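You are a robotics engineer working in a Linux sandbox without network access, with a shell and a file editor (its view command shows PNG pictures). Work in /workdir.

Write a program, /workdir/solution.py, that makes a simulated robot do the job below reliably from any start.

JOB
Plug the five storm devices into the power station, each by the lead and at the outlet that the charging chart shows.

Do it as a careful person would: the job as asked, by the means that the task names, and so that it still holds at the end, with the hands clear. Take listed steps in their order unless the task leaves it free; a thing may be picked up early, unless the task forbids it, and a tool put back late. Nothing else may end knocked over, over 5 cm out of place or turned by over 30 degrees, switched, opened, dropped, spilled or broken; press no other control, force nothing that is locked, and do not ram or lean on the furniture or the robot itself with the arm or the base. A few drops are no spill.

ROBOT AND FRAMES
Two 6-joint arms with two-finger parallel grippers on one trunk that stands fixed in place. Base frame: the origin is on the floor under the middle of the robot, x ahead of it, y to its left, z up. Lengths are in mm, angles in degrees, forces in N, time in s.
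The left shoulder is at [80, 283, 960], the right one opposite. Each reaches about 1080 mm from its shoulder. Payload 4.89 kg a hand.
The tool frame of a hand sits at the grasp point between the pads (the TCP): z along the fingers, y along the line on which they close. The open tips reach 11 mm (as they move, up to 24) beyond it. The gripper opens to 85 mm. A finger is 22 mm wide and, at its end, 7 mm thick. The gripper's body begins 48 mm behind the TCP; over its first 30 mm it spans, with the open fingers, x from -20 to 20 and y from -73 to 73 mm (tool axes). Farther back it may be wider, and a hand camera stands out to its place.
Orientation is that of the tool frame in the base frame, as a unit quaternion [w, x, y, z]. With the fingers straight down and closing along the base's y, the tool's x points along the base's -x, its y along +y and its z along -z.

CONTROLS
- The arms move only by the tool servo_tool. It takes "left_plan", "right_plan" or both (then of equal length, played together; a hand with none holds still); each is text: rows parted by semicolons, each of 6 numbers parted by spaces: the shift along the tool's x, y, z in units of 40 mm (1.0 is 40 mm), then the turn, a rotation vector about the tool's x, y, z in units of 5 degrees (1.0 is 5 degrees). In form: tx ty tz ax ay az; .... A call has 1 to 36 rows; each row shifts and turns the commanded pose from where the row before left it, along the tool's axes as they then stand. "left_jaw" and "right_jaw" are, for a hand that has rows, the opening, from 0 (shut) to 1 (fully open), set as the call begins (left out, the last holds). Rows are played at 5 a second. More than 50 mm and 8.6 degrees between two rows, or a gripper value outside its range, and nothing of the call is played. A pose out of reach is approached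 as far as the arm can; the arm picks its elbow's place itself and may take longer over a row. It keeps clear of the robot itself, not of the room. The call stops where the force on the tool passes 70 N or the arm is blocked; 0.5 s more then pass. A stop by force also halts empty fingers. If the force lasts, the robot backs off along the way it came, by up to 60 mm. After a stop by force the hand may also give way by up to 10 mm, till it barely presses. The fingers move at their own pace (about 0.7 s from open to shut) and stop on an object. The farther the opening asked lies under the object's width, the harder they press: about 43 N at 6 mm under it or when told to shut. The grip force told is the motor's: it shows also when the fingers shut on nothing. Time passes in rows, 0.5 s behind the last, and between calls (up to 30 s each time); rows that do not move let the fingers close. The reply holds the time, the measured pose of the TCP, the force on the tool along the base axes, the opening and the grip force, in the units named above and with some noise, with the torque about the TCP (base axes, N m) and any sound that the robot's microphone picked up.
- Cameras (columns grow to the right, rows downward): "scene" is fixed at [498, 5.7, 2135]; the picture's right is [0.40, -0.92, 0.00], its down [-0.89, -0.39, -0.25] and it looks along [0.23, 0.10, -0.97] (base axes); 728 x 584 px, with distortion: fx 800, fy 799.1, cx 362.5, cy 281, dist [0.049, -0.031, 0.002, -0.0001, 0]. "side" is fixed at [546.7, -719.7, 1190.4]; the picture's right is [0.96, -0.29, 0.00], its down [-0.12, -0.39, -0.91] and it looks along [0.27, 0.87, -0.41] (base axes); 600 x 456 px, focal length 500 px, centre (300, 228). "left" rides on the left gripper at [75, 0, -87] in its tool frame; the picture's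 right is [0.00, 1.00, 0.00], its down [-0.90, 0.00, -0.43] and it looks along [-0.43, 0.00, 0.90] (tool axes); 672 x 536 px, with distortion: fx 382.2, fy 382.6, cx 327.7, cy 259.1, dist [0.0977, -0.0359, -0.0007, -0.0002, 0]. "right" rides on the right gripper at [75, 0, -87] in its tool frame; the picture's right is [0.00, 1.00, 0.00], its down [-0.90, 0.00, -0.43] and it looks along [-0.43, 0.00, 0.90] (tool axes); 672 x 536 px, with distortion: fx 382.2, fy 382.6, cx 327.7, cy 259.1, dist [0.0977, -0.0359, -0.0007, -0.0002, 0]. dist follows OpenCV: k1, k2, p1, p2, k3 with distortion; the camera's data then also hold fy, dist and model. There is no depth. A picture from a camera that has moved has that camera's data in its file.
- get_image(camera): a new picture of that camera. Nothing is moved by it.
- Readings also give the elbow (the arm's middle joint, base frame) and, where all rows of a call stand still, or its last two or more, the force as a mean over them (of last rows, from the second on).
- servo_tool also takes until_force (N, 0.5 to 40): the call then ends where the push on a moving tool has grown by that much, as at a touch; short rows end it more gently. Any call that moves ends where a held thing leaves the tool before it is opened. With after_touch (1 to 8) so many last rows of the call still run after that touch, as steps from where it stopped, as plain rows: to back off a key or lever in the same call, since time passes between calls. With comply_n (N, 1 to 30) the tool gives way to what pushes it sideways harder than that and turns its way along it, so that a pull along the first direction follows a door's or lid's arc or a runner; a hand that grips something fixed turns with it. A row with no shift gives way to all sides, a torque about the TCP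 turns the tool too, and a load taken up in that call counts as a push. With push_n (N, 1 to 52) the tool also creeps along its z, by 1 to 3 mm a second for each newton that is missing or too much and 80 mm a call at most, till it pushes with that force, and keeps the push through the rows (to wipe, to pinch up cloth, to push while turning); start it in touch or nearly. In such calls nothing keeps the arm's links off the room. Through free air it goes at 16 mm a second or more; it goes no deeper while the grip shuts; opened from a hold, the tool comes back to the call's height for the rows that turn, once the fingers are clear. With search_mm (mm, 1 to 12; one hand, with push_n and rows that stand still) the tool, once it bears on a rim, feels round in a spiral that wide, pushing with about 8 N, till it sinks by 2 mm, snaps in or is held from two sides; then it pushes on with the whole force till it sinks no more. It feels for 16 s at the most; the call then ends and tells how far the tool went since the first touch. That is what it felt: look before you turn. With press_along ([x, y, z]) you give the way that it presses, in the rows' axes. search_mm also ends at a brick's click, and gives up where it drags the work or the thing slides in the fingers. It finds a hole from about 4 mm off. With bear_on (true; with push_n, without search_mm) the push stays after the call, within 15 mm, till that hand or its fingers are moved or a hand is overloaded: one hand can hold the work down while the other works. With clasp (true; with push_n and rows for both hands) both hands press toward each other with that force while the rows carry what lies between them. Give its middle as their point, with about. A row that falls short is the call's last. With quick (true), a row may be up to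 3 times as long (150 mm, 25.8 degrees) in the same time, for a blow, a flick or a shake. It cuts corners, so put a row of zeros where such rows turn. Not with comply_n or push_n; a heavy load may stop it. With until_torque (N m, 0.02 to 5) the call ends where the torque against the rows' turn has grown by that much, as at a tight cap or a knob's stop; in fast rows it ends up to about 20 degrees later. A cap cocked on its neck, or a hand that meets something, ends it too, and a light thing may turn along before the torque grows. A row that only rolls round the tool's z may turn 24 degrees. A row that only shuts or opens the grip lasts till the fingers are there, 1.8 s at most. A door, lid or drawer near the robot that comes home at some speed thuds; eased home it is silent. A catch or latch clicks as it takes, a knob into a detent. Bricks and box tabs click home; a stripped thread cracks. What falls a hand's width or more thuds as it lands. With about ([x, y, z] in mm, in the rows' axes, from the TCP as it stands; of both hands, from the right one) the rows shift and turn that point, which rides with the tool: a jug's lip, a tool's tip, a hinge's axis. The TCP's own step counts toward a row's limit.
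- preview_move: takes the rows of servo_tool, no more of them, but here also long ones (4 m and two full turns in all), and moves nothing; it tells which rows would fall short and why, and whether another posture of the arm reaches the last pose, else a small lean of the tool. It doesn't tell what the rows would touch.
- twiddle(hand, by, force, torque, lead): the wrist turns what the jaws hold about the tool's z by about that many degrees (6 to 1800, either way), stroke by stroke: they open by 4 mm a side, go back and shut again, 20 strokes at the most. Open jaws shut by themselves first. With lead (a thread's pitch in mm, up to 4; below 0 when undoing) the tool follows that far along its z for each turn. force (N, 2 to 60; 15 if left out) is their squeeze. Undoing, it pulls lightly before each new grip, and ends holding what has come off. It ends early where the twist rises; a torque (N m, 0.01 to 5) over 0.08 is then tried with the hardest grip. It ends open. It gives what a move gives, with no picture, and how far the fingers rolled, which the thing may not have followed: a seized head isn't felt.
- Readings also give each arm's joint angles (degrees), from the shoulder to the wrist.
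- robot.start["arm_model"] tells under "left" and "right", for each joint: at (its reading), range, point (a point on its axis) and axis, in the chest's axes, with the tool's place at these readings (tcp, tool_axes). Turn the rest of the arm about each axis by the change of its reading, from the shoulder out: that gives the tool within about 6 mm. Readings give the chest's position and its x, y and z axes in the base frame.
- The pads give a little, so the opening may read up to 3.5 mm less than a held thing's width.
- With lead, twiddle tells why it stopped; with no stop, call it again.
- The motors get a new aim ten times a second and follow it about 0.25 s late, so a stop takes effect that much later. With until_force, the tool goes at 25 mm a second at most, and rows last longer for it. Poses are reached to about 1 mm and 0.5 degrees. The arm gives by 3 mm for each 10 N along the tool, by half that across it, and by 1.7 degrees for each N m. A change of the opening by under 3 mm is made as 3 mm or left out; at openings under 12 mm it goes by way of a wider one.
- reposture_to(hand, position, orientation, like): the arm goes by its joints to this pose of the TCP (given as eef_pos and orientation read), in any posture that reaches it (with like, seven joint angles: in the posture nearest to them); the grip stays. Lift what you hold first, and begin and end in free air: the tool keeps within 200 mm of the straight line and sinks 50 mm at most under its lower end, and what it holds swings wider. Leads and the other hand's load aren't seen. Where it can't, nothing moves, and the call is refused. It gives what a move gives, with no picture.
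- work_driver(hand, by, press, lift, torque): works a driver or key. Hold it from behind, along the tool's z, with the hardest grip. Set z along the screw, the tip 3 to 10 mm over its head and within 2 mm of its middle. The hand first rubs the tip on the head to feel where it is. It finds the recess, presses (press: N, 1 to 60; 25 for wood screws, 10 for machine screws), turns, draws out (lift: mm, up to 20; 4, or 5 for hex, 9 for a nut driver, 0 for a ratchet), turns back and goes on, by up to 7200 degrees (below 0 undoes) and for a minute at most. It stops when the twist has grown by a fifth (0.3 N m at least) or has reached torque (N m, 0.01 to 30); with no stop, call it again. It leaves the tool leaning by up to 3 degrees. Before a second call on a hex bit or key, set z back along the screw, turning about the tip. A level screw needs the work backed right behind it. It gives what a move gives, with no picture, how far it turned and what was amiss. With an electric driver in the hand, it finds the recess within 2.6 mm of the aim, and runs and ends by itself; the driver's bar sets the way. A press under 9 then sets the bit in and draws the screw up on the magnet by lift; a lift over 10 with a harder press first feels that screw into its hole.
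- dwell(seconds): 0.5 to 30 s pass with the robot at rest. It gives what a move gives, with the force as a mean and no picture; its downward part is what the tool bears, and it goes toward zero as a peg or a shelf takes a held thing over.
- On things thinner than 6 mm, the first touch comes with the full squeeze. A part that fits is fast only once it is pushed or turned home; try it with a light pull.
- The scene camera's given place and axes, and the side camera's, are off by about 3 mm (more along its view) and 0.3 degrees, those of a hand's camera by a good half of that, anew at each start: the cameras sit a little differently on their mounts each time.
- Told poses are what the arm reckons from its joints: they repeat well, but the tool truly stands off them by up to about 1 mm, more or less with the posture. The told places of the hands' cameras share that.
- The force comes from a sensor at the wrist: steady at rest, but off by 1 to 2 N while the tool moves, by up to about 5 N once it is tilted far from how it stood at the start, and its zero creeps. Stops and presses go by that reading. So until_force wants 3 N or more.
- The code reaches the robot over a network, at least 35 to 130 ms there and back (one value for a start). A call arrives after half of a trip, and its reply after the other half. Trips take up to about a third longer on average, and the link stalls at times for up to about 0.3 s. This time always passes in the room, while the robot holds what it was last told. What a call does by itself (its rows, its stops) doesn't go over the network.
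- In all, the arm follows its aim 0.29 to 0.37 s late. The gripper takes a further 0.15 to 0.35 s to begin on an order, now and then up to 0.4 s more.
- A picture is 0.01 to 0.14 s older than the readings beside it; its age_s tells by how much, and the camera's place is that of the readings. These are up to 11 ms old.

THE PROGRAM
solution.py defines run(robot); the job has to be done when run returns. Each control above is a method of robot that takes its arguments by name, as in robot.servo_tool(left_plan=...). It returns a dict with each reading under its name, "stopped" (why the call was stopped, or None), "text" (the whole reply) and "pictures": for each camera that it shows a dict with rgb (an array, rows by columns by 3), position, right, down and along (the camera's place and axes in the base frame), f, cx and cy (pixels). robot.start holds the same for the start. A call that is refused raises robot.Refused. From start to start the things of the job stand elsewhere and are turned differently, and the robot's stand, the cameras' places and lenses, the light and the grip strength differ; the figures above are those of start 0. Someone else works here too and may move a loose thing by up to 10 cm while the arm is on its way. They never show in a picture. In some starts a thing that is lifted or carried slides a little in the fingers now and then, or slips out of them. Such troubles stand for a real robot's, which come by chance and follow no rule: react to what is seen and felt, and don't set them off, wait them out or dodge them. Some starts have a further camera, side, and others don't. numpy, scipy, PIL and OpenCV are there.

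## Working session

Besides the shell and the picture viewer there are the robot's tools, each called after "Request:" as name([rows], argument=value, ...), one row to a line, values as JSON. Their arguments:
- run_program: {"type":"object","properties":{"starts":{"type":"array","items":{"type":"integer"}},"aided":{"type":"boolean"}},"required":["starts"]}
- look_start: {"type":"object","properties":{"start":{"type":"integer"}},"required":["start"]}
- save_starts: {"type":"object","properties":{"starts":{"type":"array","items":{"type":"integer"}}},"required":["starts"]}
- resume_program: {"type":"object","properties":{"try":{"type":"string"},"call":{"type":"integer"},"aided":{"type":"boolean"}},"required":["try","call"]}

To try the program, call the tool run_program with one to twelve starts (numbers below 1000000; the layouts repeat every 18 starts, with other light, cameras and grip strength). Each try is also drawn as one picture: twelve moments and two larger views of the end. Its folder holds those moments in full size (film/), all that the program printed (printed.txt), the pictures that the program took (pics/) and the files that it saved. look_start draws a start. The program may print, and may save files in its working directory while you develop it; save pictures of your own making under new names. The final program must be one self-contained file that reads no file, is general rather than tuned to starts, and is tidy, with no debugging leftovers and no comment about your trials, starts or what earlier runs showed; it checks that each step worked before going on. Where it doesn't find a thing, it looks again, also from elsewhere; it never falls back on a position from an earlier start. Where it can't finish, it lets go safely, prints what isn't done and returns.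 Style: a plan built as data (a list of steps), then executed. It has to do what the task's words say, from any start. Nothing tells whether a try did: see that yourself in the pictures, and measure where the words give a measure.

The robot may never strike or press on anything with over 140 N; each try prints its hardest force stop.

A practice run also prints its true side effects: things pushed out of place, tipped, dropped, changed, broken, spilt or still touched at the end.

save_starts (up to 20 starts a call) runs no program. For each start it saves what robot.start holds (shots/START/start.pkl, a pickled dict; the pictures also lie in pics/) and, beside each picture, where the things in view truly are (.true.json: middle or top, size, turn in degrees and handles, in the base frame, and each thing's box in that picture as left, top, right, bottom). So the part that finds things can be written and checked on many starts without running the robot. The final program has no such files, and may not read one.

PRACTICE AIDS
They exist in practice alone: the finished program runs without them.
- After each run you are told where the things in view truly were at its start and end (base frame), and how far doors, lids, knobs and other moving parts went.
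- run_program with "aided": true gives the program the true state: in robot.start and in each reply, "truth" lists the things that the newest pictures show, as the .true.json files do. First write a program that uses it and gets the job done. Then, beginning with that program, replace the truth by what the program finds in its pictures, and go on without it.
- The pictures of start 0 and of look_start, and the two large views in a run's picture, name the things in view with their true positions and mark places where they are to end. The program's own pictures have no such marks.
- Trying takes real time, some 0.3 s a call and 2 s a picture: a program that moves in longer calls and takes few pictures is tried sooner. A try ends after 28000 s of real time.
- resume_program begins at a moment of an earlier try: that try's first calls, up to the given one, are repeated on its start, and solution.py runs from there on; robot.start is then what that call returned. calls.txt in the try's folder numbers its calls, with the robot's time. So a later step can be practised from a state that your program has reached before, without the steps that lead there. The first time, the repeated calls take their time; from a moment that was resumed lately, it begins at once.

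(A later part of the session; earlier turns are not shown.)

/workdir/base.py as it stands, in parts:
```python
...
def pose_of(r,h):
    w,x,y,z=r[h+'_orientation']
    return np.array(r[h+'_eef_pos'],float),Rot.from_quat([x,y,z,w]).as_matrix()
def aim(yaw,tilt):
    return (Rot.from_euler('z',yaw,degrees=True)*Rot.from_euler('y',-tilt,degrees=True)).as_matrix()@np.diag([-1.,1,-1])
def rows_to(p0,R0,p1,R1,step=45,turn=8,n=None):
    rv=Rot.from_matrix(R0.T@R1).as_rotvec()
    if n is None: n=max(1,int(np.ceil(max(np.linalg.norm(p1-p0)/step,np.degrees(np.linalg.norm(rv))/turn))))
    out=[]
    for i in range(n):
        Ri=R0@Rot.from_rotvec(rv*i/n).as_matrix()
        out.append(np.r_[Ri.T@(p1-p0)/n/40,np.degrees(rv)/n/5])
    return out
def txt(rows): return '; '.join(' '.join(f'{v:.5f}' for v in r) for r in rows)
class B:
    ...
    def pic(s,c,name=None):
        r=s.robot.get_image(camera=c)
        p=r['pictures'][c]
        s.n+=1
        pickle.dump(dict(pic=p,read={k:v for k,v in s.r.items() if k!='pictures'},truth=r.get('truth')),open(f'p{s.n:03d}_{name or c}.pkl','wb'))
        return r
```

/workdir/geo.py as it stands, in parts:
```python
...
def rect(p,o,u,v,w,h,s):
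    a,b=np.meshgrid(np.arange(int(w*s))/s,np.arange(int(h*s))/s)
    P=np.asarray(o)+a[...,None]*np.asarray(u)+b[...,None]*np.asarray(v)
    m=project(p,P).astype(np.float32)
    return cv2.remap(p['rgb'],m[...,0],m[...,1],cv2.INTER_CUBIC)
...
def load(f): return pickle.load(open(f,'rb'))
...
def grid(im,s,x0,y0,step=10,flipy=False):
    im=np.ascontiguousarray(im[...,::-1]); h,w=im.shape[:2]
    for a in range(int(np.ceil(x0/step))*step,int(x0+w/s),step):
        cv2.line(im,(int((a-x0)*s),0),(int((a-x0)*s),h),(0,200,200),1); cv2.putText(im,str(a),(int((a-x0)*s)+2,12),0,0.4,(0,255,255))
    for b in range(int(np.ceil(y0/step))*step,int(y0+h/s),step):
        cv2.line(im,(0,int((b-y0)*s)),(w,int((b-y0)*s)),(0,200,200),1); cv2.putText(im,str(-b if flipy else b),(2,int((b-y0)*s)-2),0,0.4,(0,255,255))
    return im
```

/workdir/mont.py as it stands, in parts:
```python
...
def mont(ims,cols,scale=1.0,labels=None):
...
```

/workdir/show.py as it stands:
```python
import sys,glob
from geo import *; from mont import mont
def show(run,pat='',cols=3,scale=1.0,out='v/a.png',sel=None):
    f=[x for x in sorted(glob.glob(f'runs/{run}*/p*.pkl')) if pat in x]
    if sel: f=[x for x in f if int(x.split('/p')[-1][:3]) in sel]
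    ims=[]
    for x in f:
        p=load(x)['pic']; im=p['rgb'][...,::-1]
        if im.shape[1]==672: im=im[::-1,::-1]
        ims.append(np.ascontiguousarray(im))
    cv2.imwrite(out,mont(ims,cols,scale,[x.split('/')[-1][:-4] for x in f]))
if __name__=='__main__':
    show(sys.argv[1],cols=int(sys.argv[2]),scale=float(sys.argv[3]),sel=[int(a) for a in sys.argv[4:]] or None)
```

View /workdir/v/a.png

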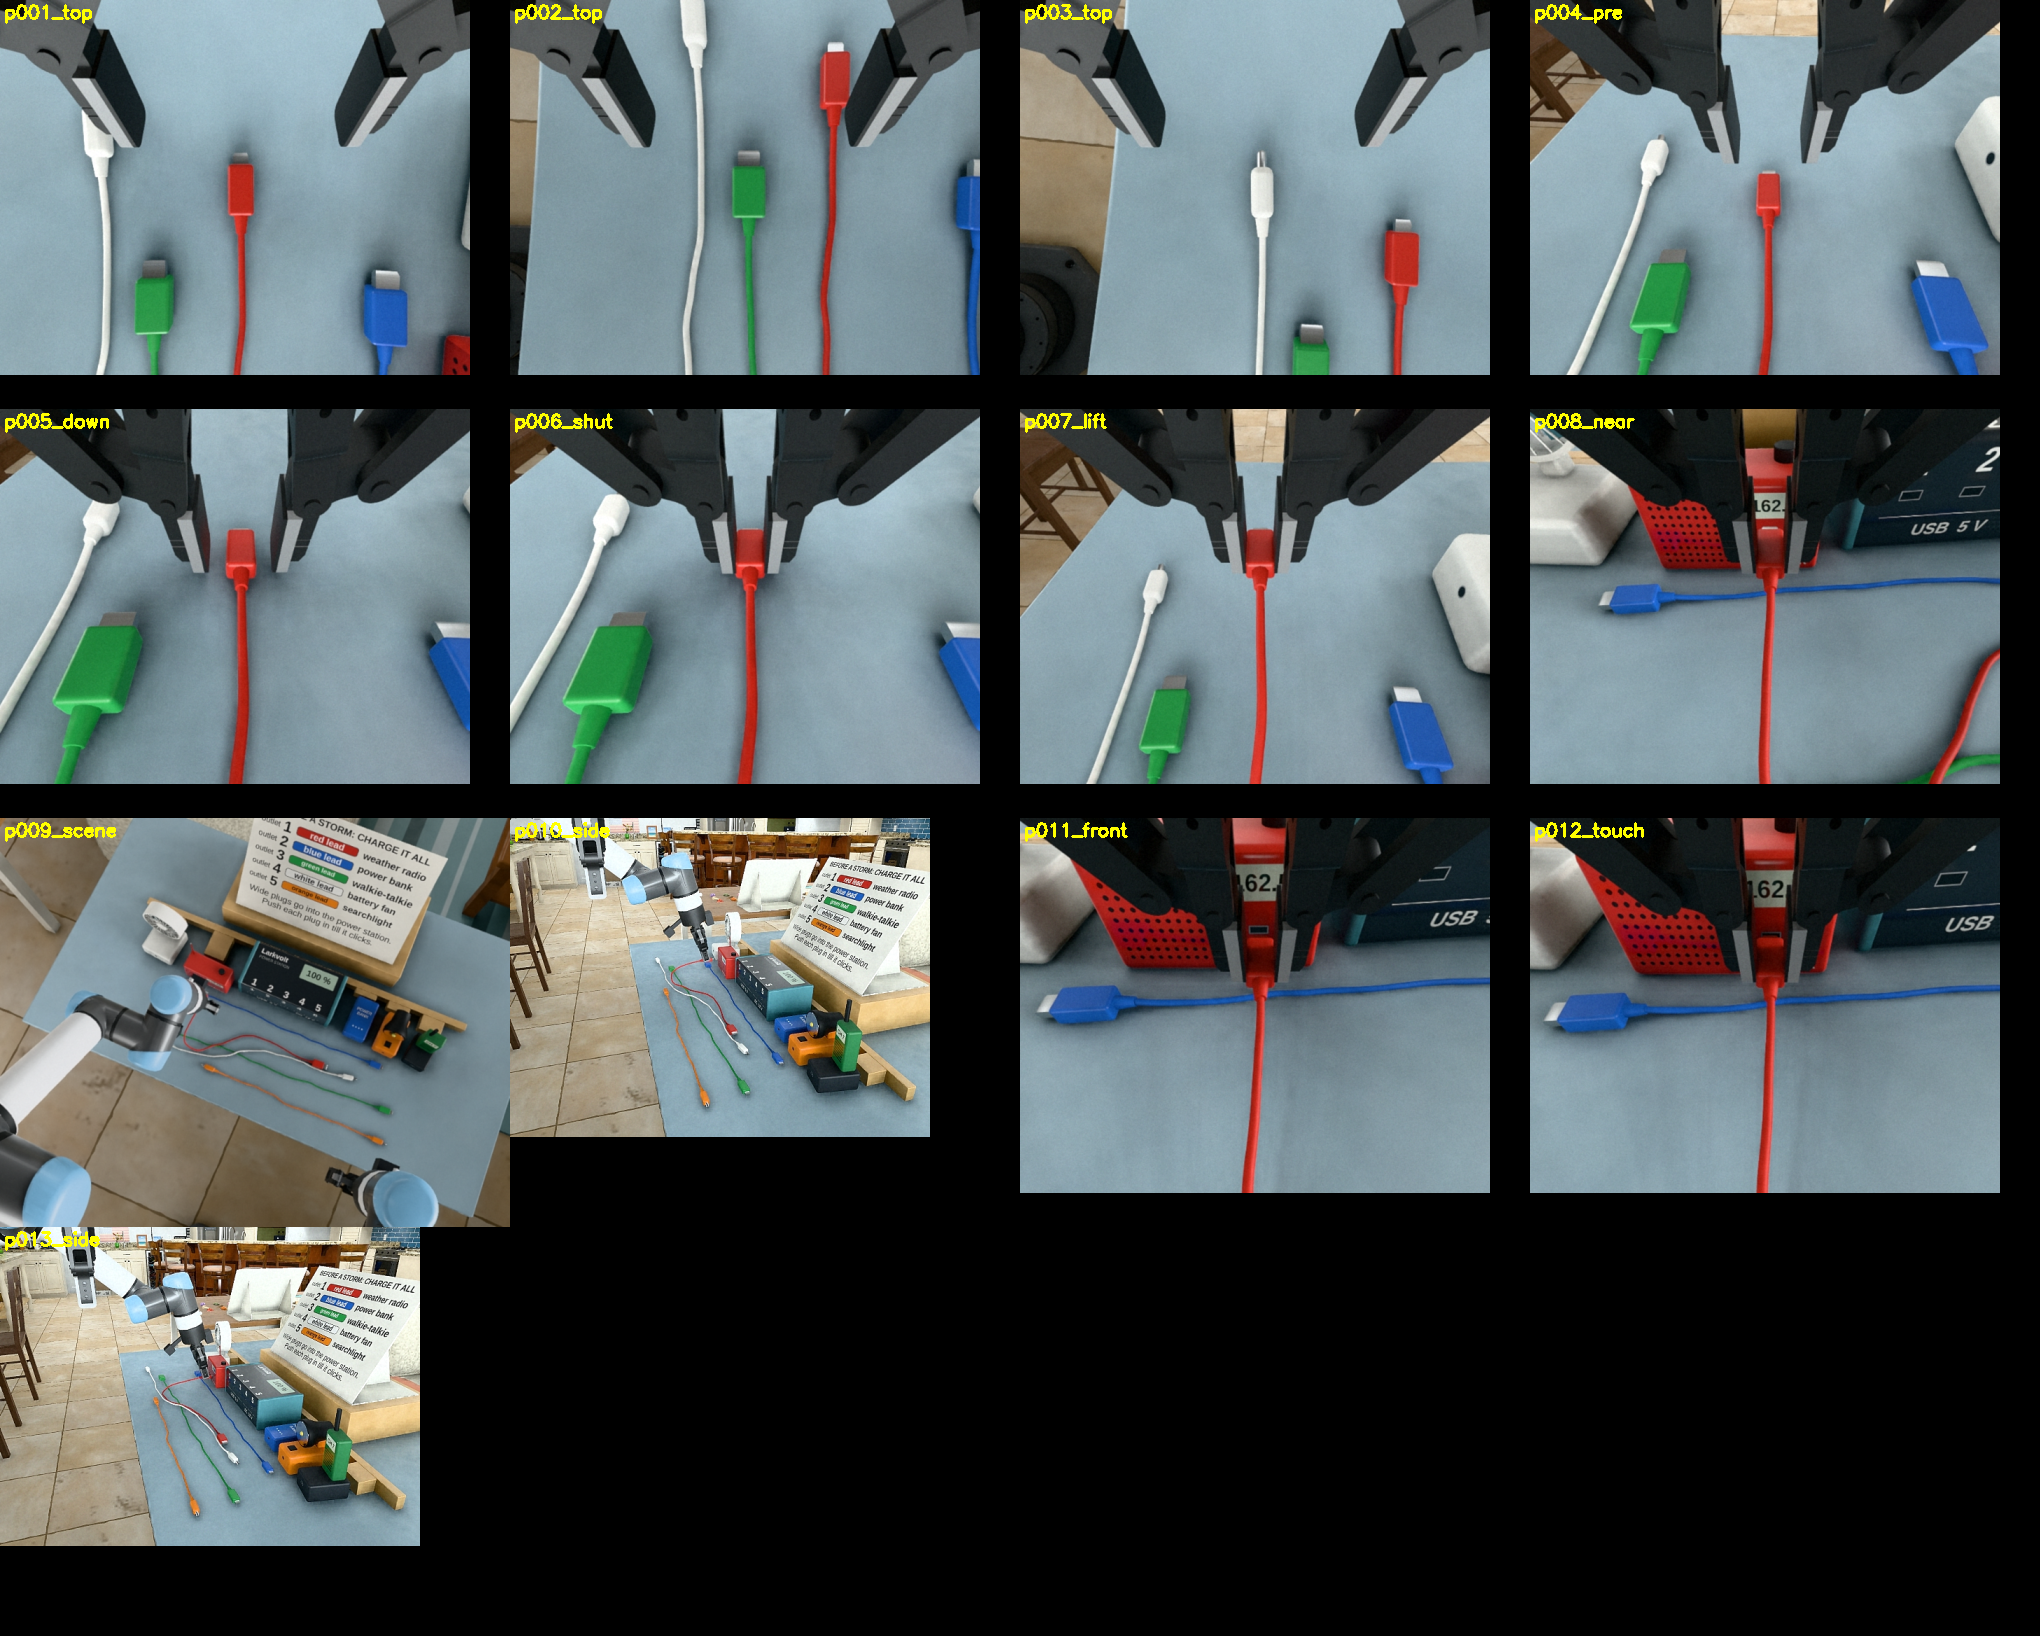

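```bash
cd /workdir; cat base.py > solution.py; cat >> solution.py <<'E'
def run(robot):
    b=B(robot); h='left'
    pc,Rc=pose_of(b.r,h)
    def mv(p,R,still=0,step=45,n=None,**kw):
        nonlocal pc,Rc
        rows=rows_to(pc,Rc,np.array(p,float),R,step,8,n)+[np.zeros(6)]*still
        b.r=robot.servo_tool(left_plan=txt(rows),**kw); pc,Rc=np.array(p,float),R
        q,Q=pose_of(b.r,h)
        print(np.round(p,1),'err',np.round(q-p,2),np.round(Rot.from_matrix(Q@R.T).as_rotvec(degrees=True),2),'t',b.r['t'],b.r['stopped'],b.r['left_opening'])
    R=aim(0,15); p=np.array([780,200,850.])
    mv(p,R)
    for i in range(3): mv(p,R)
    for i in range(5): p=p+[0,0.3,0]; mv(p,R)
    for i in range(5): p=p-[0,0.3,0]; mv(p,R)
    for i in range(5): p=p+[0,0,0.3]; mv(p,R)
    for i in range(5): p=p-[0,0,0.3]; mv(p,R)
    for d in ([0,2,0],[0,-2,0],[0,0,2],[0,0,-2],[2,0,0],[-2,0,0],[0,100,0],[0,-100,0],[0,0,50],[0,0,-50]):
        p=p+d; mv(p,R); mv(p,R)
    p=p+[0,100,0]; mv(p,R,step=0.37*10); p=p-[0,100,0]; mv(p,R,still=2)
    p=p+[10,0,0]; mv(p,R,step=0.3)
    mv(p,aim(90,15)); mv(p,aim(-90,15)); mv(p,aim(0,15))
    for j in (1,0.6,0.45,0.35,0.25,0.2,0.15,0):
        mv(p,R,left_jaw=j); b.pic('left','jaw')
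    r=robot.preview_move(left_plan=txt(rows_to(p,R,np.array([950,-100,780.]),R)))
    print(r)
E
```

```text
(no output)
```

Request:
run_program(starts=[0])

```text
start 0: the program ran to its end; ended at 86 s after 67 calls; force stops 0; side effects: none; picture: runs/005_start0/film.png
truly, at the start (base frame, mm): red lead middle [758.0, 177.0, 742.0]; red wide plug middle [772.0, -64.0, 745.0], turned -176.0 degrees; red narrow plug middle [745.0, 417.0, 745.0], turned 3.0 degrees; blue lead middle [826.0, 84.0, 742.0]; blue wide plug middle [825.0, 355.0, 745.0], turned 0.0 degrees; blue narrow plug middle [828.0, -187.0, 745.0], turned -180.0 degrees; green lead middle [717.0, 54.0, 742.0]; green wide plug middle [701.0, 355.0, 745.0], turned 3.0 degrees; green narrow plug middle [731.0, -246.0, 745.0], turned -177.0 degrees; white lead middle [715.0, 154.0, 743.0]; white round plug middle [771.0, -136.0, 746.0], turned -169.0 degrees; white round plug middle [666.0, 446.0, 746.0], turned 6.0 degrees; orange lead middle [655.0, -34.0, 742.0]; orange round plug middle [656.0, 188.0, 746.0], turned 0.0 degrees; orange round plug middle [656.0, -256.0, 746.0], turned 180.0 degrees; weather radio middle [878.0, 286.0, 810.0], turned -94.0 degrees
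truly, at the end (base frame, mm): red lead middle [758.0, 177.0, 742.0]; red wide plug middle [772.0, -64.0, 745.0], turned -176.0 degrees; red narrow plug middle [745.0, 417.0, 745.0], turned 3.0 degrees; blue lead middle [826.0, 84.0, 742.0]; blue wide plug middle [825.0, 355.0, 745.0], turned 0.0 degrees; blue narrow plug middle [828.0, -187.0, 745.0], turned -180.0 degrees; green lead middle [717.0, 54.0, 742.0]; green wide plug middle [701.0, 355.0, 745.0], turned 3.0 degrees; green narrow plug middle [731.0, -246.0, 745.0], turned -177.0 degrees; white lead middle [715.0, 154.0, 743.0]; white round plug middle [771.0, -136.0, 746.0], turned -169.0 degrees; white round plug middle [666.0, 446.0, 746.0], turned 6.0 degrees; orange lead middle [655.0, -34.0, 742.0]; orange round plug middle [656.0, 188.0, 746.0], turned 0.0 degrees; orange round plug middle [656.0, -256.0, 746.0], turned 180.0 degrees; weather radio middle [878.0, 286.0, 810.0], turned -94.0 degrees
e 85.3
[780. 200. 850.] err [ 0.2 -0.1  0.3] [-0.01 -0.06  0.11] t 31.8 None 85.3
[780. 200. 850.] err [ 0.2 -0.1  0.3] [-0.03 -0.06  0.23] t 32.8 None 85.3
[782. 200. 850.] err [-0.9  0.1  0.2] [-0.01 -0.06  0.11] t 33.8 None 85.3
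[782. 200. 850.] err [-0.9  0.1  0.2] [-0.01 -0.06  0.11] t 34.8 None 85.3
[780. 200. 850.] err [-0.2 -0.3  0.3] [-0.03 -0.06  0.23] t 35.8 None 85.3
[780. 200. 850.] err [-0.2 -0.3  0.3] [-0.03 -0.06  0.23] t 36.8 None 85.3
[780. 300. 850.] err [-0.5 -0.2 -0.5] [-0.13 -0.06  0.1 ] t 38.2 None 85.3
[780. 300. 850.] err [-0.4 -0.2 -0.3] [-0.01 -0.06  0.11] t 39.2 None 85.3
[780. 200. 850.] err [-0.1 -0.4  0.1] [ 0.08 -0.06  0.24] t 40.6 None 85.3
[780. 200. 850.] err [-0.1  0.   0. ] [-0.01 -0.06  0.11] t 41.6 None 85.3
[780. 200. 900.] err [-0.2  0.   0. ] [-0.03 -0.06  0.23] t 42.8 None 85.3
[780. 200. 900.] err [-0.2 -0.1 -0.1] [-0.03 -0.06  0.23] t 43.8 None 85.3
[780. 200. 850.] err [-0.1 -0.1  0.5] [-0.01 -0.06  0.11] t 45.0 None 85.3
[780. 200. 850.] err [-0.1  0.   0.5] [-0.03 -0.06  0.23] t 46.0 None 85.3
[780. 300. 850.] err [-0.2  0.7  0.2] [-0.03 -0.06  0.23] t 52.4 None 85.3
[780. 200. 850.] err [-0.5  0.7 -0.5] [-0.01 -0.06  0.11] t 54.2 None 85.3
[790. 200. 850.] err [ 0.5  1.  -0.8] [-0.03 -0.06  0.23] t 61.8 None 85.3
[790. 200. 850.] err [ 0.7  0.9 -0.6] [ 0.03 -0.24 -0.03] t 65.0 None 85.3
[790. 200. 850.] err [ 0.2  0.5 -0.8] [-0.03 -0.1  -0.15] t 70.3 None 85.3
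[790. 200. 850.] err [ 0.9  0.6 -0.5] [-0.2   0.18 -0.26] t 73.5 None 85.3
[790. 200. 850.] err [ 0.7  0.7 -0.7] [-0.18  0.18 -0.37] t 74.5 None 85.3
[790. 200. 850.] err [ 0.8  0.7 -0.7] [-0.18  0.18 -0.37] t 76.2 None 51.2
[790. 200. 850.] err [ 0.8  0.7 -0.7] [-0.18  0.18 -0.37] t 77.8 None 38.5
[790. 200. 850.] err [ 0.8  0.7 -0.7] [-0.18  0.18 -0.37] t 79.3 None 29.1
[790. 200. 850.] err [ 0.8  0.7 -0.7] [-0.18  0.18 -0.37] t 80.8 None 21.3
[790. 200. 850.] err [ 0.8  0.7 -0.7] [-0.18  0.18 -0.37] t 82.5 None 17.2
[790. 200. 850.] err [ 0.8  0.7 -0.7] [-0.18  0.18 -0.37] t 83.9 None 12.5
[790. 200. 850.] err [ 0.8  0.7 -0.7] [-0.18  0.18 -0.37] t 85.4 None 0.0
{'stopped': None, 'text': 'left hand would fall short: row 7, 8 (row 7: joint 3 at its end (1 is at the shoulder); short by 20.0 mm and 0.0 degrees; no clear posture reaches the last pose from here)', 'left hand would fall short': 'row 7, 8 (row 7: joint 3 at its end (1 is at the shoulder); short by 20.0 mm and 0.0 degrees; no clear posture reaches the last pose from here)', 'pictures': {}}
```

```bash
cd /workdir; cat runs/005*/printed.txt | cut -c1-600; python -c "
from geo import *; from mont import mont
P={int(f.split('/p')[-1][:3]):load(f)['pic'] for f in glob.glob('runs/004_start0/*.pkl')}
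ims=[]
for k,c,yaw,hh in ((1,(745,417),93,10),(2,(701,355),93,11),(3,(666,446),96,12)):
    a=np.radians(yaw); d=np.array([np.cos(a),np.sin(a),0]); v=np.array([d[1],-d[0],0])
    o=np.array([c[0],c[1],740+hh*0.7])-d*40-v*15
    ims.append(grid(rect(P[k],o,d,v,80,30,14),14,-40,-15,5))
cv2.imwrite('v/a.png',mont(ims,1))
"
```

```text
[780. 200. 850.] err [-0.6  0.1  0. ] [ 0.1  -0.06  0.13] t 2.0 None 85.3
[780. 200. 850.] err [-0.6  0.1 -0.2] [-0.03 -0.06  0.23] t 3.0 None 85.3
[780. 200. 850.] err [-0.6  0.1 -0.2] [-0.03 -0.06  0.23] t 4.0 None 85.3
[780. 200. 850.] err [-0.6  0.1 -0.3] [-0.03 -0.06  0.23] t 5.0 None 85.3
[780.  200.3 850. ] err [-0.6 -0.2 -0.2] [-0.03 -0.06  0.23] t 6.0 None 85.3
[780.  200.6 850. ] err [-0.6 -0.5 -0.2] [-0.03 -0.06  0.23] t 7.0 None 85.3
[780.  200.9 850. ] err [-0.5  0.3  0.1] [-0.01 -0.06  0.11] t 8.0 None 85.3
[780.  201.2 850. ] err [-0.3 -0.2 -0.1] [-0.01 -0.06  0.11] t 8.9 None 85.3
[780.  201.5 850. ] err [-0.3 -0.5  0. ] [-0.03 -0.06  0.23] t 9.9 None 85.3
[780.  201.2 850. ] err [-0.3 -0.2  0. ] [-0.03 -0.06  0.23] t 10.9 None 85.3
[780.  200.9 850. ] err [-0.3  0.1  0. ] [-0.03 -0.06  0.23] t 11.9 None 85.3
[780.  200.6 850. ] err [-0.3  0.4  0. ] [-0.01 -0.06  0.11] t 12.9 None 85.3
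[780.  200.3 850. ] err [-0.3  0.7  0. ] [-0.01 -0.06  0.11] t 13.9 None 85.3
[780. 200. 850.] err [ 0.2 -0.1  0. ] [-0.01 -0.06  0.11] t 14.9 None 85.3
[780.  200.  850.3] err [ 0.2 -0.1 -0.3] [-0.01 -0.06  0.11] t 15.9 None 85.3
[780.  200.  850.6] err [ 0.2 -0.1 -0.6] [-0.03 -0.06  0.23] t 16.9 None 85.3
[780.  200.  850.9] err [0.2 0.  0. ] [-0.03 -0.06  0.23] t 17.9 None 85.3
[780.  200.  851.2] err [ 0.2  0.  -0.3] [-0.03 -0.06  0.23] t 18.9 None 85.3
[780.  200.  851.5] err [ 0.2  0.  -0.6] [-0.03 -0.06  0.23] t 19.9 None 85.3
[780.  200.  851.2] err [ 0.2  0.  -0.3] [-0.01 -0.06  0.11] t 20.9 None 85.3
[780.  200.  850.9] err [0.2 0.  0. ] [-0.03 -0.06  0.23] t 21.9 None 85.3
[780.  200.  850.6] err [0.2 0.  0.3] [-0.03 -0.06  0.23] t 22.9 None 85.3
[780.  200.  850.3] err [ 0.1 -0.1 -0.2] [-0.03 -0.06  0.23] t 23.9 None 85.3
[780. 200. 850.] err [ 0.1 -0.1  0.1] [-0.03 -0.06  0.23] t 24.9 None 85.3
[780. 202. 850.] err [-0.8  0.  -0.1] [-0.03 -0.06  0.23] t 25.9 None 85.3
[780. 202. 850.] err [-0.8 -0.1  0. ] [-0.01 -0.06  0.11] t 26.9 None 85.3
[780. 200. 850.] err [0.3 0.  0.2] [-0.03 -0.06  0.23] t 27.9 None 85.3
[780. 200. 850.] err [0.3 0.1 0.1] [-0.03 -0.06  0.23] t 28.9 None 85.3
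[780. 200. 852.] err [ 0.2 -0.1  0.3] [-0.03 -0.06  0.23] t 29.8 None 85.3
[780. 200. 852.] err [ 0.2 -0.1  0.3] [-0.03 -0.06  0.23] t 30.8 None 85.3
[780. 200. 850.] err [ 0.2 -0.1  0.3] [-0.01 -0.06  0.11] t 31.8 None 85.3
[780. 200. 850.] err [ 0.2 -0.1  0.3] [-0.03 -0.06  0.23] t 32.8 None 85.3
[782. 200. 850.] err [-0.9  0.1  0.2] [-0.01 -0.06  0.11] t 33.8 None 85.3
[782. 200. 850.] err [-0.9  0.1  0.2] [-0.01 -0.06  0.11] t 34.8 None 85.3
[780. 200. 850.] err [-0.2 -0.3  0.3] [-0.03 -0.06  0.23] t 35.8 None 85.3
[780. 200. 850.] err [-0.2 -0.3  0.3] [-0.03 -0.06  0.23] t 36.8 None 85.3
[780. 300. 850.] err [-0.5 -0.2 -0.5] [-0.13 -0.06  0.1 ] t 38.2 None 85.3
[780. 300. 850.] err [-0.4 -0.2 -0.3] [-0.01 -0.06  0.11] t 39.2 None 85.3
[780. 200. 850.] err [-0.1 -0.4  0.1] [ 0.08 -0.06  0.24] t 40.6 None 85.3
[780. 200. 850.] err [-0.1  0.   0. ] [-0.01 -0.06  0.11] t 41.6 None 85.3
[780. 200. 900.] err [-0.2  0.   0. ] [-0.03 -0.06  0.23] t 42.8 None 85.3
[780. 200. 900.] err [-0.2 -0.1 -0.1] [-0.03 -0.06  0.23] t 43.8 None 85.3
[780. 200. 850.] err [-0.1 -0.1  0.5] [-0.01 -0.06  0.11] t 45.0 None 85.3
[780. 200. 850.] err [-0.1  0.   0.5] [-0.03 -0.06  0.23] t 46.0 None 85.3
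[780. 300. 850.] err [-0.2  0.7  0.2] [-0.03 -0.06  0.23] t 52.4 None 85.3
[780. 200. 850.] err [-0.5  0.7 -0.5] [-0.01 -0.06  0.11] t 54.2 None 85.3
[790. 200. 850.] err [ 0.5  1.  -0.8] [-0.03 -0.06  0.23] t 61.8 None 85.3
[790. 200. 850.] err [ 0.7  0.9 -0.6] [ 0.03 -0.24 -0.03] t 65.0 None 85.3
[790. 200. 850.] err [ 0.2  0.5 -0.8] [-0.03 -0.1  -0.15] t 70.3 None 85.3
[790. 200. 850.] err [ 0.9  0.6 -0.5] [-0.2   0.18 -0.26] t 73.5 None 85.3
[790. 200. 850.] err [ 0.7  0.7 -0.7] [-0.18  0.18 -0.37] t 74.5 None 85.3
[790. 200. 850.] err [ 0.8  0.7 -0.7] [-0.18  0.18 -0.37] t 76.2 None 51.2
[790. 200. 850.] err [ 0.8  0.7 -0.7] [-0.18  0.18 -0.37] t 77.8 None 38.5
[790. 200. 850.] err [ 0.8  0.7 -0.7] [-0.18  0.18 -0.37] t 79.3 None 29.1
[790. 200. 850.] err [ 0.8  0.7 -0.7] [-0.18  0.18 -0.37] t 80.8 None 21.3
[790. 200. 850.] err [ 0.8  0.7 -0.7] [-0.18  0.18 -0.37] t 82.5 None 17.2
[790. 200. 850.] err [ 0.8  0.7 -0.7] [-0.18  0.18 -0.37] t 83.9 None 12.5
[790. 200. 850.] err [ 0.8  0.7 -0.7] [-0.18  0.18 -0.37] t 85.4 None 0.0
{'stopped': None, 'text': 'left hand would fall short: row 7, 8 (row 7: joint 3 at its end (1 is at the shoulder); short by 20.0 mm and 0.0 degrees; no clear posture reaches the last pose from here)', 'left hand would fall short': 'row 7, 8 (row 7: joint 3 at its end (1 is at the shoulder); short by 20.0 mm and 0.0 degrees; no clear posture reaches the last pose from here)', 'pictures': {}}
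```

View /workdir/v/a.png

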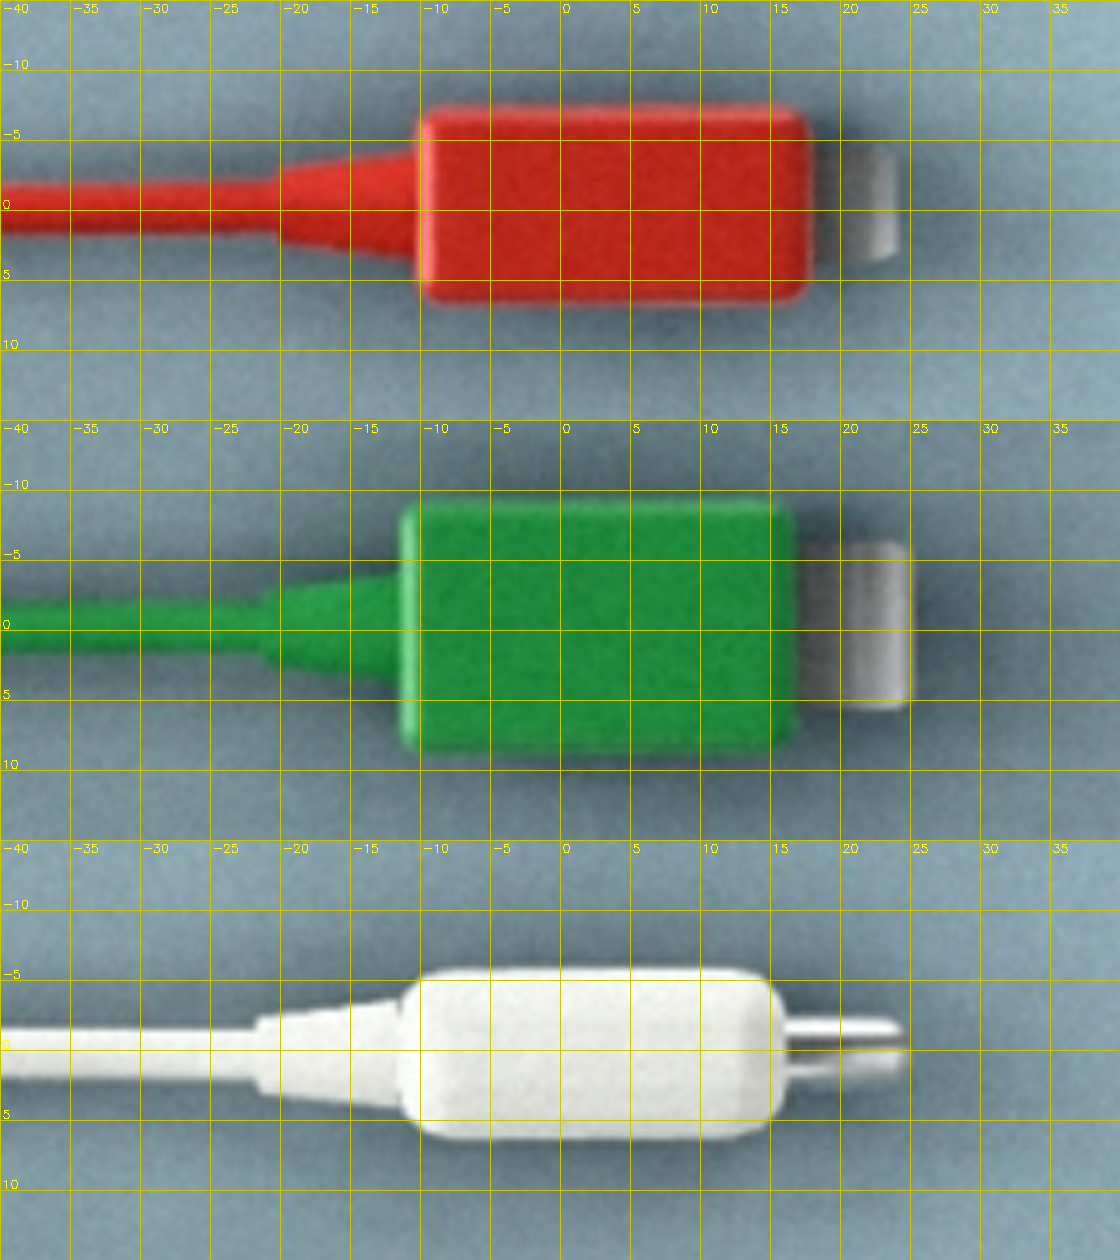

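```bash
cd /workdir; cat runs/004*/calls.txt | tail -8; cat > base.py <<'E'
import numpy as np, cv2, pickle, time
from scipy.spatial.transform import Rotation as Rot
np.set_printoptions(suppress=True,linewidth=200)
def pose_of(r,h):
    w,x,y,z=r[h+'_orientation']
    return np.array(r[h+'_eef_pos'],float),Rot.from_quat([x,y,z,w]).as_matrix()
def aim(yaw,tilt,roll=0):
    return (Rot.from_euler('z',yaw,degrees=True)*Rot.from_euler('x',roll,degrees=True)*Rot.from_euler('y',-tilt,degrees=True)).as_matrix()@np.diag([-1.,1,-1])
def rows_to(p0,R0,p1,R1,step=45,turn=8,n=None):
    rv=Rot.from_matrix(R0.T@R1).as_rotvec()
    if n is None: n=max(1,int(np.ceil(max(np.linalg.norm(p1-p0)/step,np.degrees(np.linalg.norm(rv))/turn))))
    out=[]
    for i in range(n):
        Ri=R0@Rot.from_rotvec(rv*i/n).as_matrix()
        out.append(np.r_[Ri.T@(p1-p0)/n/40,np.degrees(rv)/n/5])
    return out
def txt(rows): return '; '.join(' '.join(f'{v:.5f}' for v in r) for r in rows)
def extra(r): return [l for l in r['text'].split('\n') if not l.startswith(('t:','left_','right_','chest','left joints','right joints'))]
class B:
    def __init__(s,robot):
        s.robot=robot; s.r=robot.start; s.n=0
        if 'left_eef_pos' not in s.r: s.r=robot.dwell(seconds=0.5)
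        s.c={h:pose_of(s.r,h) for h in ('left','right')}
    def go(s,h,p,R,jaw=None,step=45,turn=8,still=0,quiet=False,**kw):
        p0,R0=s.c[h]; p=np.array(p,float)
        rows=rows_to(p0,R0,p,R,step,turn)+[np.zeros(6)]*still
        while rows:
            a={h+'_plan':txt(rows[:36])}
            if jaw is not None: a[h+'_jaw']=jaw
            t=time.time()
            s.r=s.robot.servo_tool(**a,**kw); rows=rows[36:]
            q,Q=pose_of(s.r,h)
            if not quiet: print('go',h,np.round(p,1),'err',np.round(q-p,1),np.round(Rot.from_matrix(Q@R.T).as_rotvec(degrees=True),1),'t',s.r['t'],'F',s.r[h+'_wrist_force'],'open',s.r[h+'_opening'],extra(s.r),round(time.time()-t,1))
            if s.r['stopped']: break
        s.c[h]=pose_of(s.r,h) if s.r['stopped'] or 'push_n' in kw else (p,R)
        return s.r
    def pic(s,c,name=None):
        r=s.robot.get_image(camera=c)
        p=r['pictures'][c]
        s.n+=1
        pickle.dump(dict(pic=p,read={k:v for k,v in s.r.items() if k!='pictures'},truth=r.get('truth')),open(f'p{s.n:03d}_{name or c}.pkl','wb'))
        return r
E
cat base.py > solution.py; cat >> solution.py <<'E'
def run(robot):
    b=B(robot); h='left'; TILT=15
    R=aim(-4,TILT); n=np.array([np.cos(np.radians(-4)),np.sin(np.radians(-4)),0]); u=np.array([n[1],-n[0],0]); up=np.array([0,0,1.])
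    p0=np.array([815.2,265.3,791.5])
    for du,dz in ((0,-4),(0,-2.5),(0,-1),(0,4),(0,2.5),(0,1)):
        print('---',du,dz)
        p=p0+u*du+up*dz
        b.go(h,p,R)
        for k in (5,7,9,11):
            r=b.go(h,p+n*k,R,step=1,still=2)
            if r[h+'_wrist_force'][0]<-6: break
        if k==11: break
        b.go(h,p,R)
    b.pic(h,'touch')
E
```

```text
16 17.7 s get_image
17 17.9 s get_image
18 18.0 s get_image
19 19.2 s servo_tool
20 19.3 s get_image
21 21.5 s servo_tool
22 21.6 s get_image
23 21.7 s get_image
```

Request:
resume_program(try="004_start0", call=19, aided=true)

```text
start 0: the program ran to its end; ended at 28 s after 6 calls; force stops 0; side effects: storm lead radio b is still touched; picture: runs/006_start0/film.png
truly, at the start (base frame, mm): red lead middle [758.0, 177.0, 742.0]; red wide plug middle [772.0, -64.0, 745.0], turned -176.0 degrees; red narrow plug middle [745.0, 417.0, 745.0], turned 3.0 degrees; blue lead middle [826.0, 84.0, 742.0]; blue wide plug middle [825.0, 355.0, 745.0], turned 0.0 degrees; blue narrow plug middle [828.0, -187.0, 745.0], turned -180.0 degrees; green lead middle [717.0, 54.0, 742.0]; green wide plug middle [701.0, 355.0, 745.0], turned 3.0 degrees; green narrow plug middle [731.0, -246.0, 745.0], turned -177.0 degrees; white lead middle [715.0, 154.0, 743.0]; white round plug middle [771.0, -136.0, 746.0], turned -169.0 degrees; white round plug middle [666.0, 446.0, 746.0], turned 6.0 degrees; orange lead middle [655.0, -34.0, 742.0]; orange round plug middle [656.0, 188.0, 746.0], turned 0.0 degrees; orange round plug middle [656.0, -256.0, 746.0], turned 180.0 degrees; weather radio middle [878.0, 286.0, 810.0], turned -94.0 degrees
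truly, at the end (base frame, mm): red lead middle [738.0, 156.0, 746.0]; red wide plug middle [773.0, -58.0, 745.0], turned -179.0 degrees; red narrow plug middle [834.0, 265.0, 764.0], turned -94.0 degrees; blue lead middle [826.0, 84.0, 742.0]; blue wide plug middle [825.0, 355.0, 745.0], turned 0.0 degrees; blue narrow plug middle [828.0, -187.0, 745.0], turned -180.0 degrees; green lead middle [716.0, 54.0, 742.0]; green wide plug middle [701.0, 355.0, 745.0], turned 3.0 degrees; green narrow plug middle [731.0, -246.0, 745.0], turned -177.0 degrees; white lead middle [713.0, 154.0, 743.0]; white round plug middle [771.0, -137.0, 746.0], turned -170.0 degrees; white round plug middle [666.0, 446.0, 746.0], turned 5.0 degrees; orange lead middle [655.0, -34.0, 742.0]; orange round plug middle [656.0, 188.0, 746.0], turned 0.0 degrees; orange round plug middle [656.0, -256.0, 746.0], turned 180.0 degrees; weather radio middle [881.0, 286.0, 810.0], turned -91.0 degrees
--- 0 -4
go left [815.2 265.3 787.5] err [ 0.4  0.4 -0.1] [ 0.1 -0.1  0.3] t 20.2 F [0.6, -0.1, 0.3] open 14.0 [] 2.6
go left [820.2 265.  787.5] err [-0.5  0.1 -0.2] [ 0.1 -0.1  0.3] t 22.6 F [-0.4, 0.2, 0.0] open 14.0 [] 4.5
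go left [822.2 264.8 787.5] err [-0.6  0.3 -0.5] [ 0.1 -0.1  0.3] t 24.4 F [-1.3, 0.6, -0.5] open 14.0 [] 3.7
go left [824.2 264.7 787.5] err [-0.6  0.5 -0.5] [ 0.1 -0.1  0.3] t 26.2 F [-0.9, 0.0, 0.3] open 14.0 [] 3.0
go left [826.2 264.5 787.5] err [-0.3  0.4 -0.2] [ 0.1 -0.1  0.3] t 28.0 F [-0.8, -0.2, 0.2] open 14.0 [] 3.3
```

```bash
cd /workdir; cat base.py > solution.py; cat >> solution.py <<'E'
def run(robot):
    b=B(robot); h='left'; TILT=15
    R=aim(0,TILT); n=np.array([1.,0,0]); u=np.array([n[1],-n[0],0]); up=np.array([0,0,1.])
    p0=np.array([815.2,265.3,785.5])
    b.go(h,p0,R)
    for k in range(6,45,3):
        r=b.go(h,p0+n*k,R,step=1.5,still=2)
        if r[h+'_wrist_force'][0]<-10: break
    p,_=pose_of(b.r,h)
    b.go(h,p-n*12+up*6,R); r=b.pic(h,'back'); print([t for t in r['truth'] if t['name'] in('weather radio','red narrow plug')])
    b.pic('scene')
E
```

```text
(no output)
```

Request:
resume_program(try="004_start0", call=19, aided=true)

```text
start 0: the program ran to its end; ended at 36 s after 13 calls; force stops 0; side effects: storm lead radio b is still touched; picture: runs/007_start0/film.png
truly, at the start (base frame, mm): red lead middle [758.0, 177.0, 742.0]; red wide plug middle [772.0, -64.0, 745.0], turned -176.0 degrees; red narrow plug middle [745.0, 417.0, 745.0], turned 3.0 degrees; blue lead middle [826.0, 84.0, 742.0]; blue wide plug middle [825.0, 355.0, 745.0], turned 0.0 degrees; blue narrow plug middle [828.0, -187.0, 745.0], turned -180.0 degrees; green lead middle [717.0, 54.0, 742.0]; green wide plug middle [701.0, 355.0, 745.0], turned 3.0 degrees; green narrow plug middle [731.0, -246.0, 745.0], turned -177.0 degrees; white lead middle [715.0, 154.0, 743.0]; white round plug middle [771.0, -136.0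, 746.0], turned -169.0 degrees; white round plug middle [666.0, 446.0, 746.0], turned 6.0 degrees; orange lead middle [655.0, -34.0, 742.0]; orange round plug middle [656.0, 188.0, 746.0], turned 0.0 degrees; orange round plug middle [656.0, -256.0, 746.0], turned 180.0 degrees; weather radio middle [878.0, 286.0, 810.0], turned -94.0 degrees
truly, at the end (base frame, mm): red lead middle [738.0, 156.0, 747.0]; red wide plug middle [773.0, -58.0, 745.0], turned -179.0 degrees; red narrow plug middle [835.0, 266.0, 768.0], turned -90.0 degrees; blue lead middle [826.0, 84.0, 742.0]; blue wide plug middle [825.0, 355.0, 745.0], turned 0.0 degrees; blue narrow plug middle [828.0, -187.0, 745.0], turned -180.0 degrees; green lead middle [716.0, 54.0, 742.0]; green wide plug middle [701.0, 355.0, 745.0], turned 3.0 degrees; green narrow plug middle [731.0, -246.0, 745.0], turned -177.0 degrees; white lead middle [713.0, 154.0, 743.0]; white round plug middle [771.0, -137.0, 746.0], turned -171.0 degrees; white round plug middle [666.0, 446.0, 746.0], turned 5.0 degrees; orange lead middle [655.0, -34.0, 742.0]; orange round plug middle [656.0, 188.0, 746.0], turned 0.0 degrees; orange round plug middle [656.0, -256.0, 746.0], turned 180.0 degrees; weather radio middle [893.0, 288.0, 810.0], turned -83.0 degrees
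go left [815.2 265.3 785.5] err [0.4 0.3 0. ] [ 0.1 -0.2  0. ] t 20.2 F [0.3, -0.4, 0.0] open 14.0 [] 2.7
go left [821.2 265.3 785.5] err [-0.4  0.4 -0.3] [ 0.1 -0.1  0. ] t 22.2 F [0.0, 0.0, 0.0] open 14.0 [] 4.7
go left [824.2 265.3 785.5] err [-0.3  0.4  0.2] [ 0.1 -0.1 -0.1] t 23.8 F [-2.5, -0.3, 0.7] open 14.0 [] 4.2
go left [827.2 265.3 785.5] err [-0.9  0.3  0.3] [ 0.1 -0.1  0. ] t 25.4 F [-3.6, 0.1, 1.0] open 14.0 [] 4.0
go left [830.2 265.3 785.5] err [-0.7  0.3 -0.2] [ 0.1 -0.1  0. ] t 27.0 F [-1.8, -0.4, 0.3] open 14.0 [] 3.1
go left [833.2 265.3 785.5] err [-0.8  0.6  0. ] [ 0.1 -0.1  0. ] t 28.6 F [-1.2, -0.7, 0.3] open 14.0 [] 3.5
go left [836.2 265.3 785.5] err [-1.1  0.4 -0.5] [ 0.1 -0.1  0. ] t 30.2 F [-1.7, 0.2, 0.1] open 14.0 [] 3.3
go left [839.2 265.3 785.5] err [-0.8  0.2 -0.3] [ 0.1 -0.1  0. ] t 31.8 F [-1.6, -0.1, 0.0] open 14.0 [] 4.4
go left [842.2 265.3 785.5] err [-2.1  0.2  0.2] [0.1 0.1 0. ] t 33.4 F [-5.7, -0.8, 0.8] open 14.0 [] 3.5
go left [845.2 265.3 785.5] err [-4.9  0.1  0.2] [0.1 0.5 0. ] t 35.0 F [-14.9, -1.0, 2.8] open 14.0 [] 2.2
go left [828.3 265.4 791.7] err [-1.   0.6 -0.7] [ 0.1 -0.2  0. ] t 36.0 F [0.3, 0.0, 0.2] open 14.0 [] 2.2
[{'name': 'red narrow plug', 'centre': [835.0, 266.0, 768.0], 'size': [14.0, 10.0, 44.0], 'yaw': -90.0, 'tilt': 93, 'foot_top_z': [762.0, 774.0]}, {'name': 'weather radio', 'centre': [893.0, 288.0, 810.0], 'size': [120.0, 50.0, 140.0], 'yaw': -83.0, 'tilt': 0, 'foot_top_z': [740.0, 880.0]}]
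```

```bash
cd /workdir; python show.py 007 2 1.3
```

```text
(no output)
```

View /workdir/v/a.png

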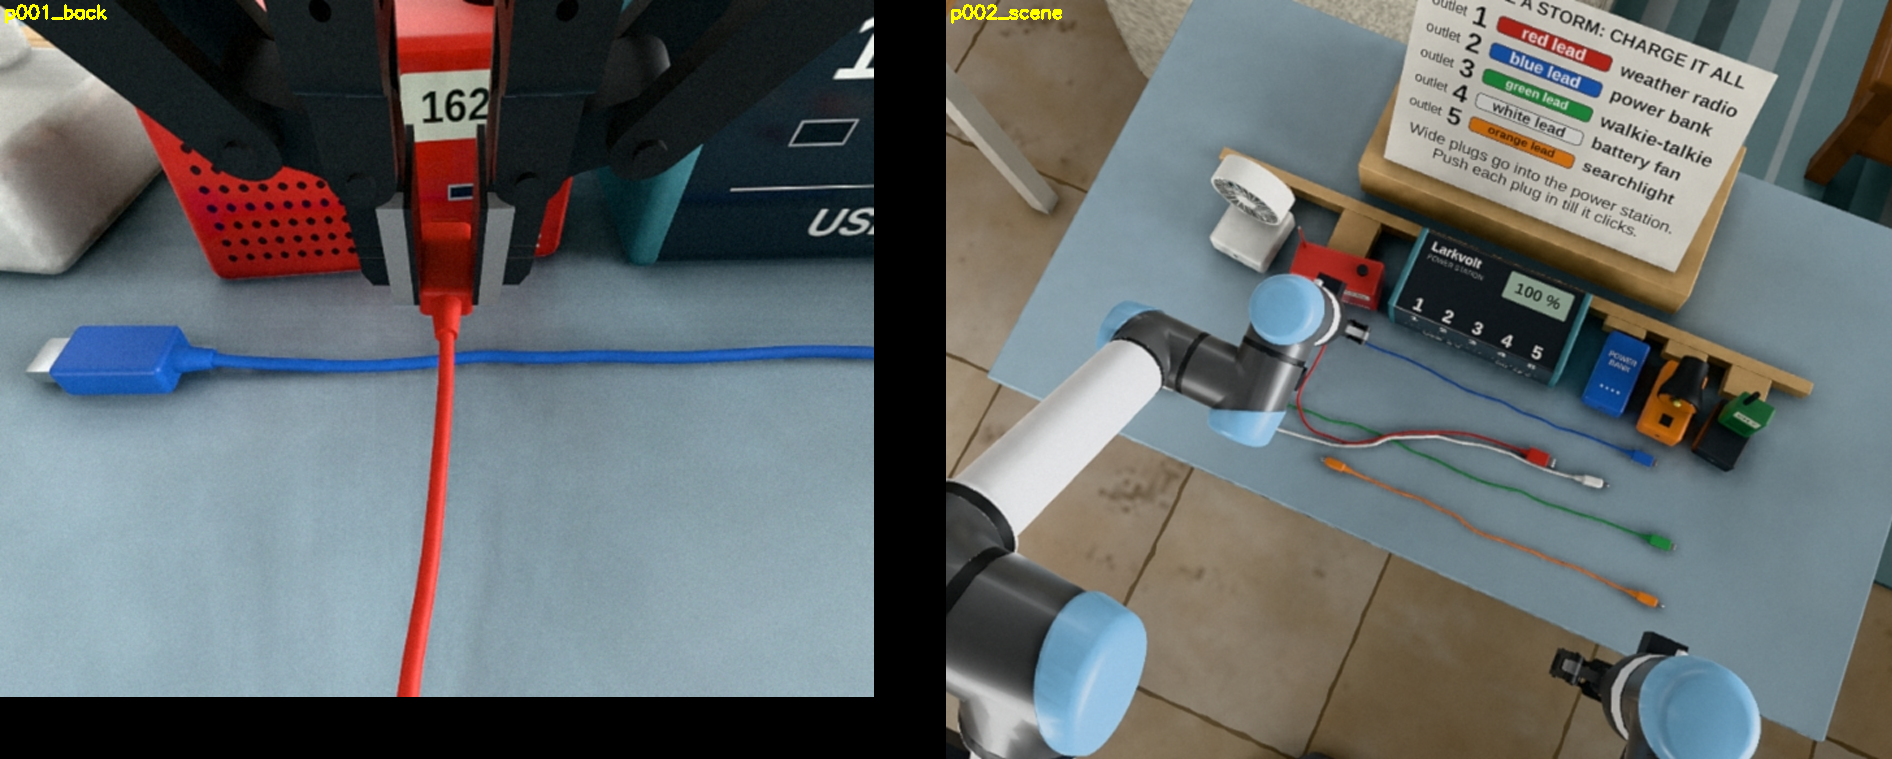

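```bash
cd /workdir; python -c "
from geo import *; from mont import mont
ims=[];L=[0,1,2,4,7,8,11,13,14,15,16,17]
for s in L:
    p=load(f'shots/{s}/start.pkl')['pictures']['scene']
    y0=560 if s in(0,15) else 470; x0=1080 if s==15 else 1030
    ims.append(grid(rect(p,[x0,y0,768],[0,-1,0],[-1,0,0],920,230,1.1),1.1,-y0,-x0,50,flipy=True))
cv2.imwrite('v/a.png',mont(ims,2,1,L))
"
```

```text
(no output)
```

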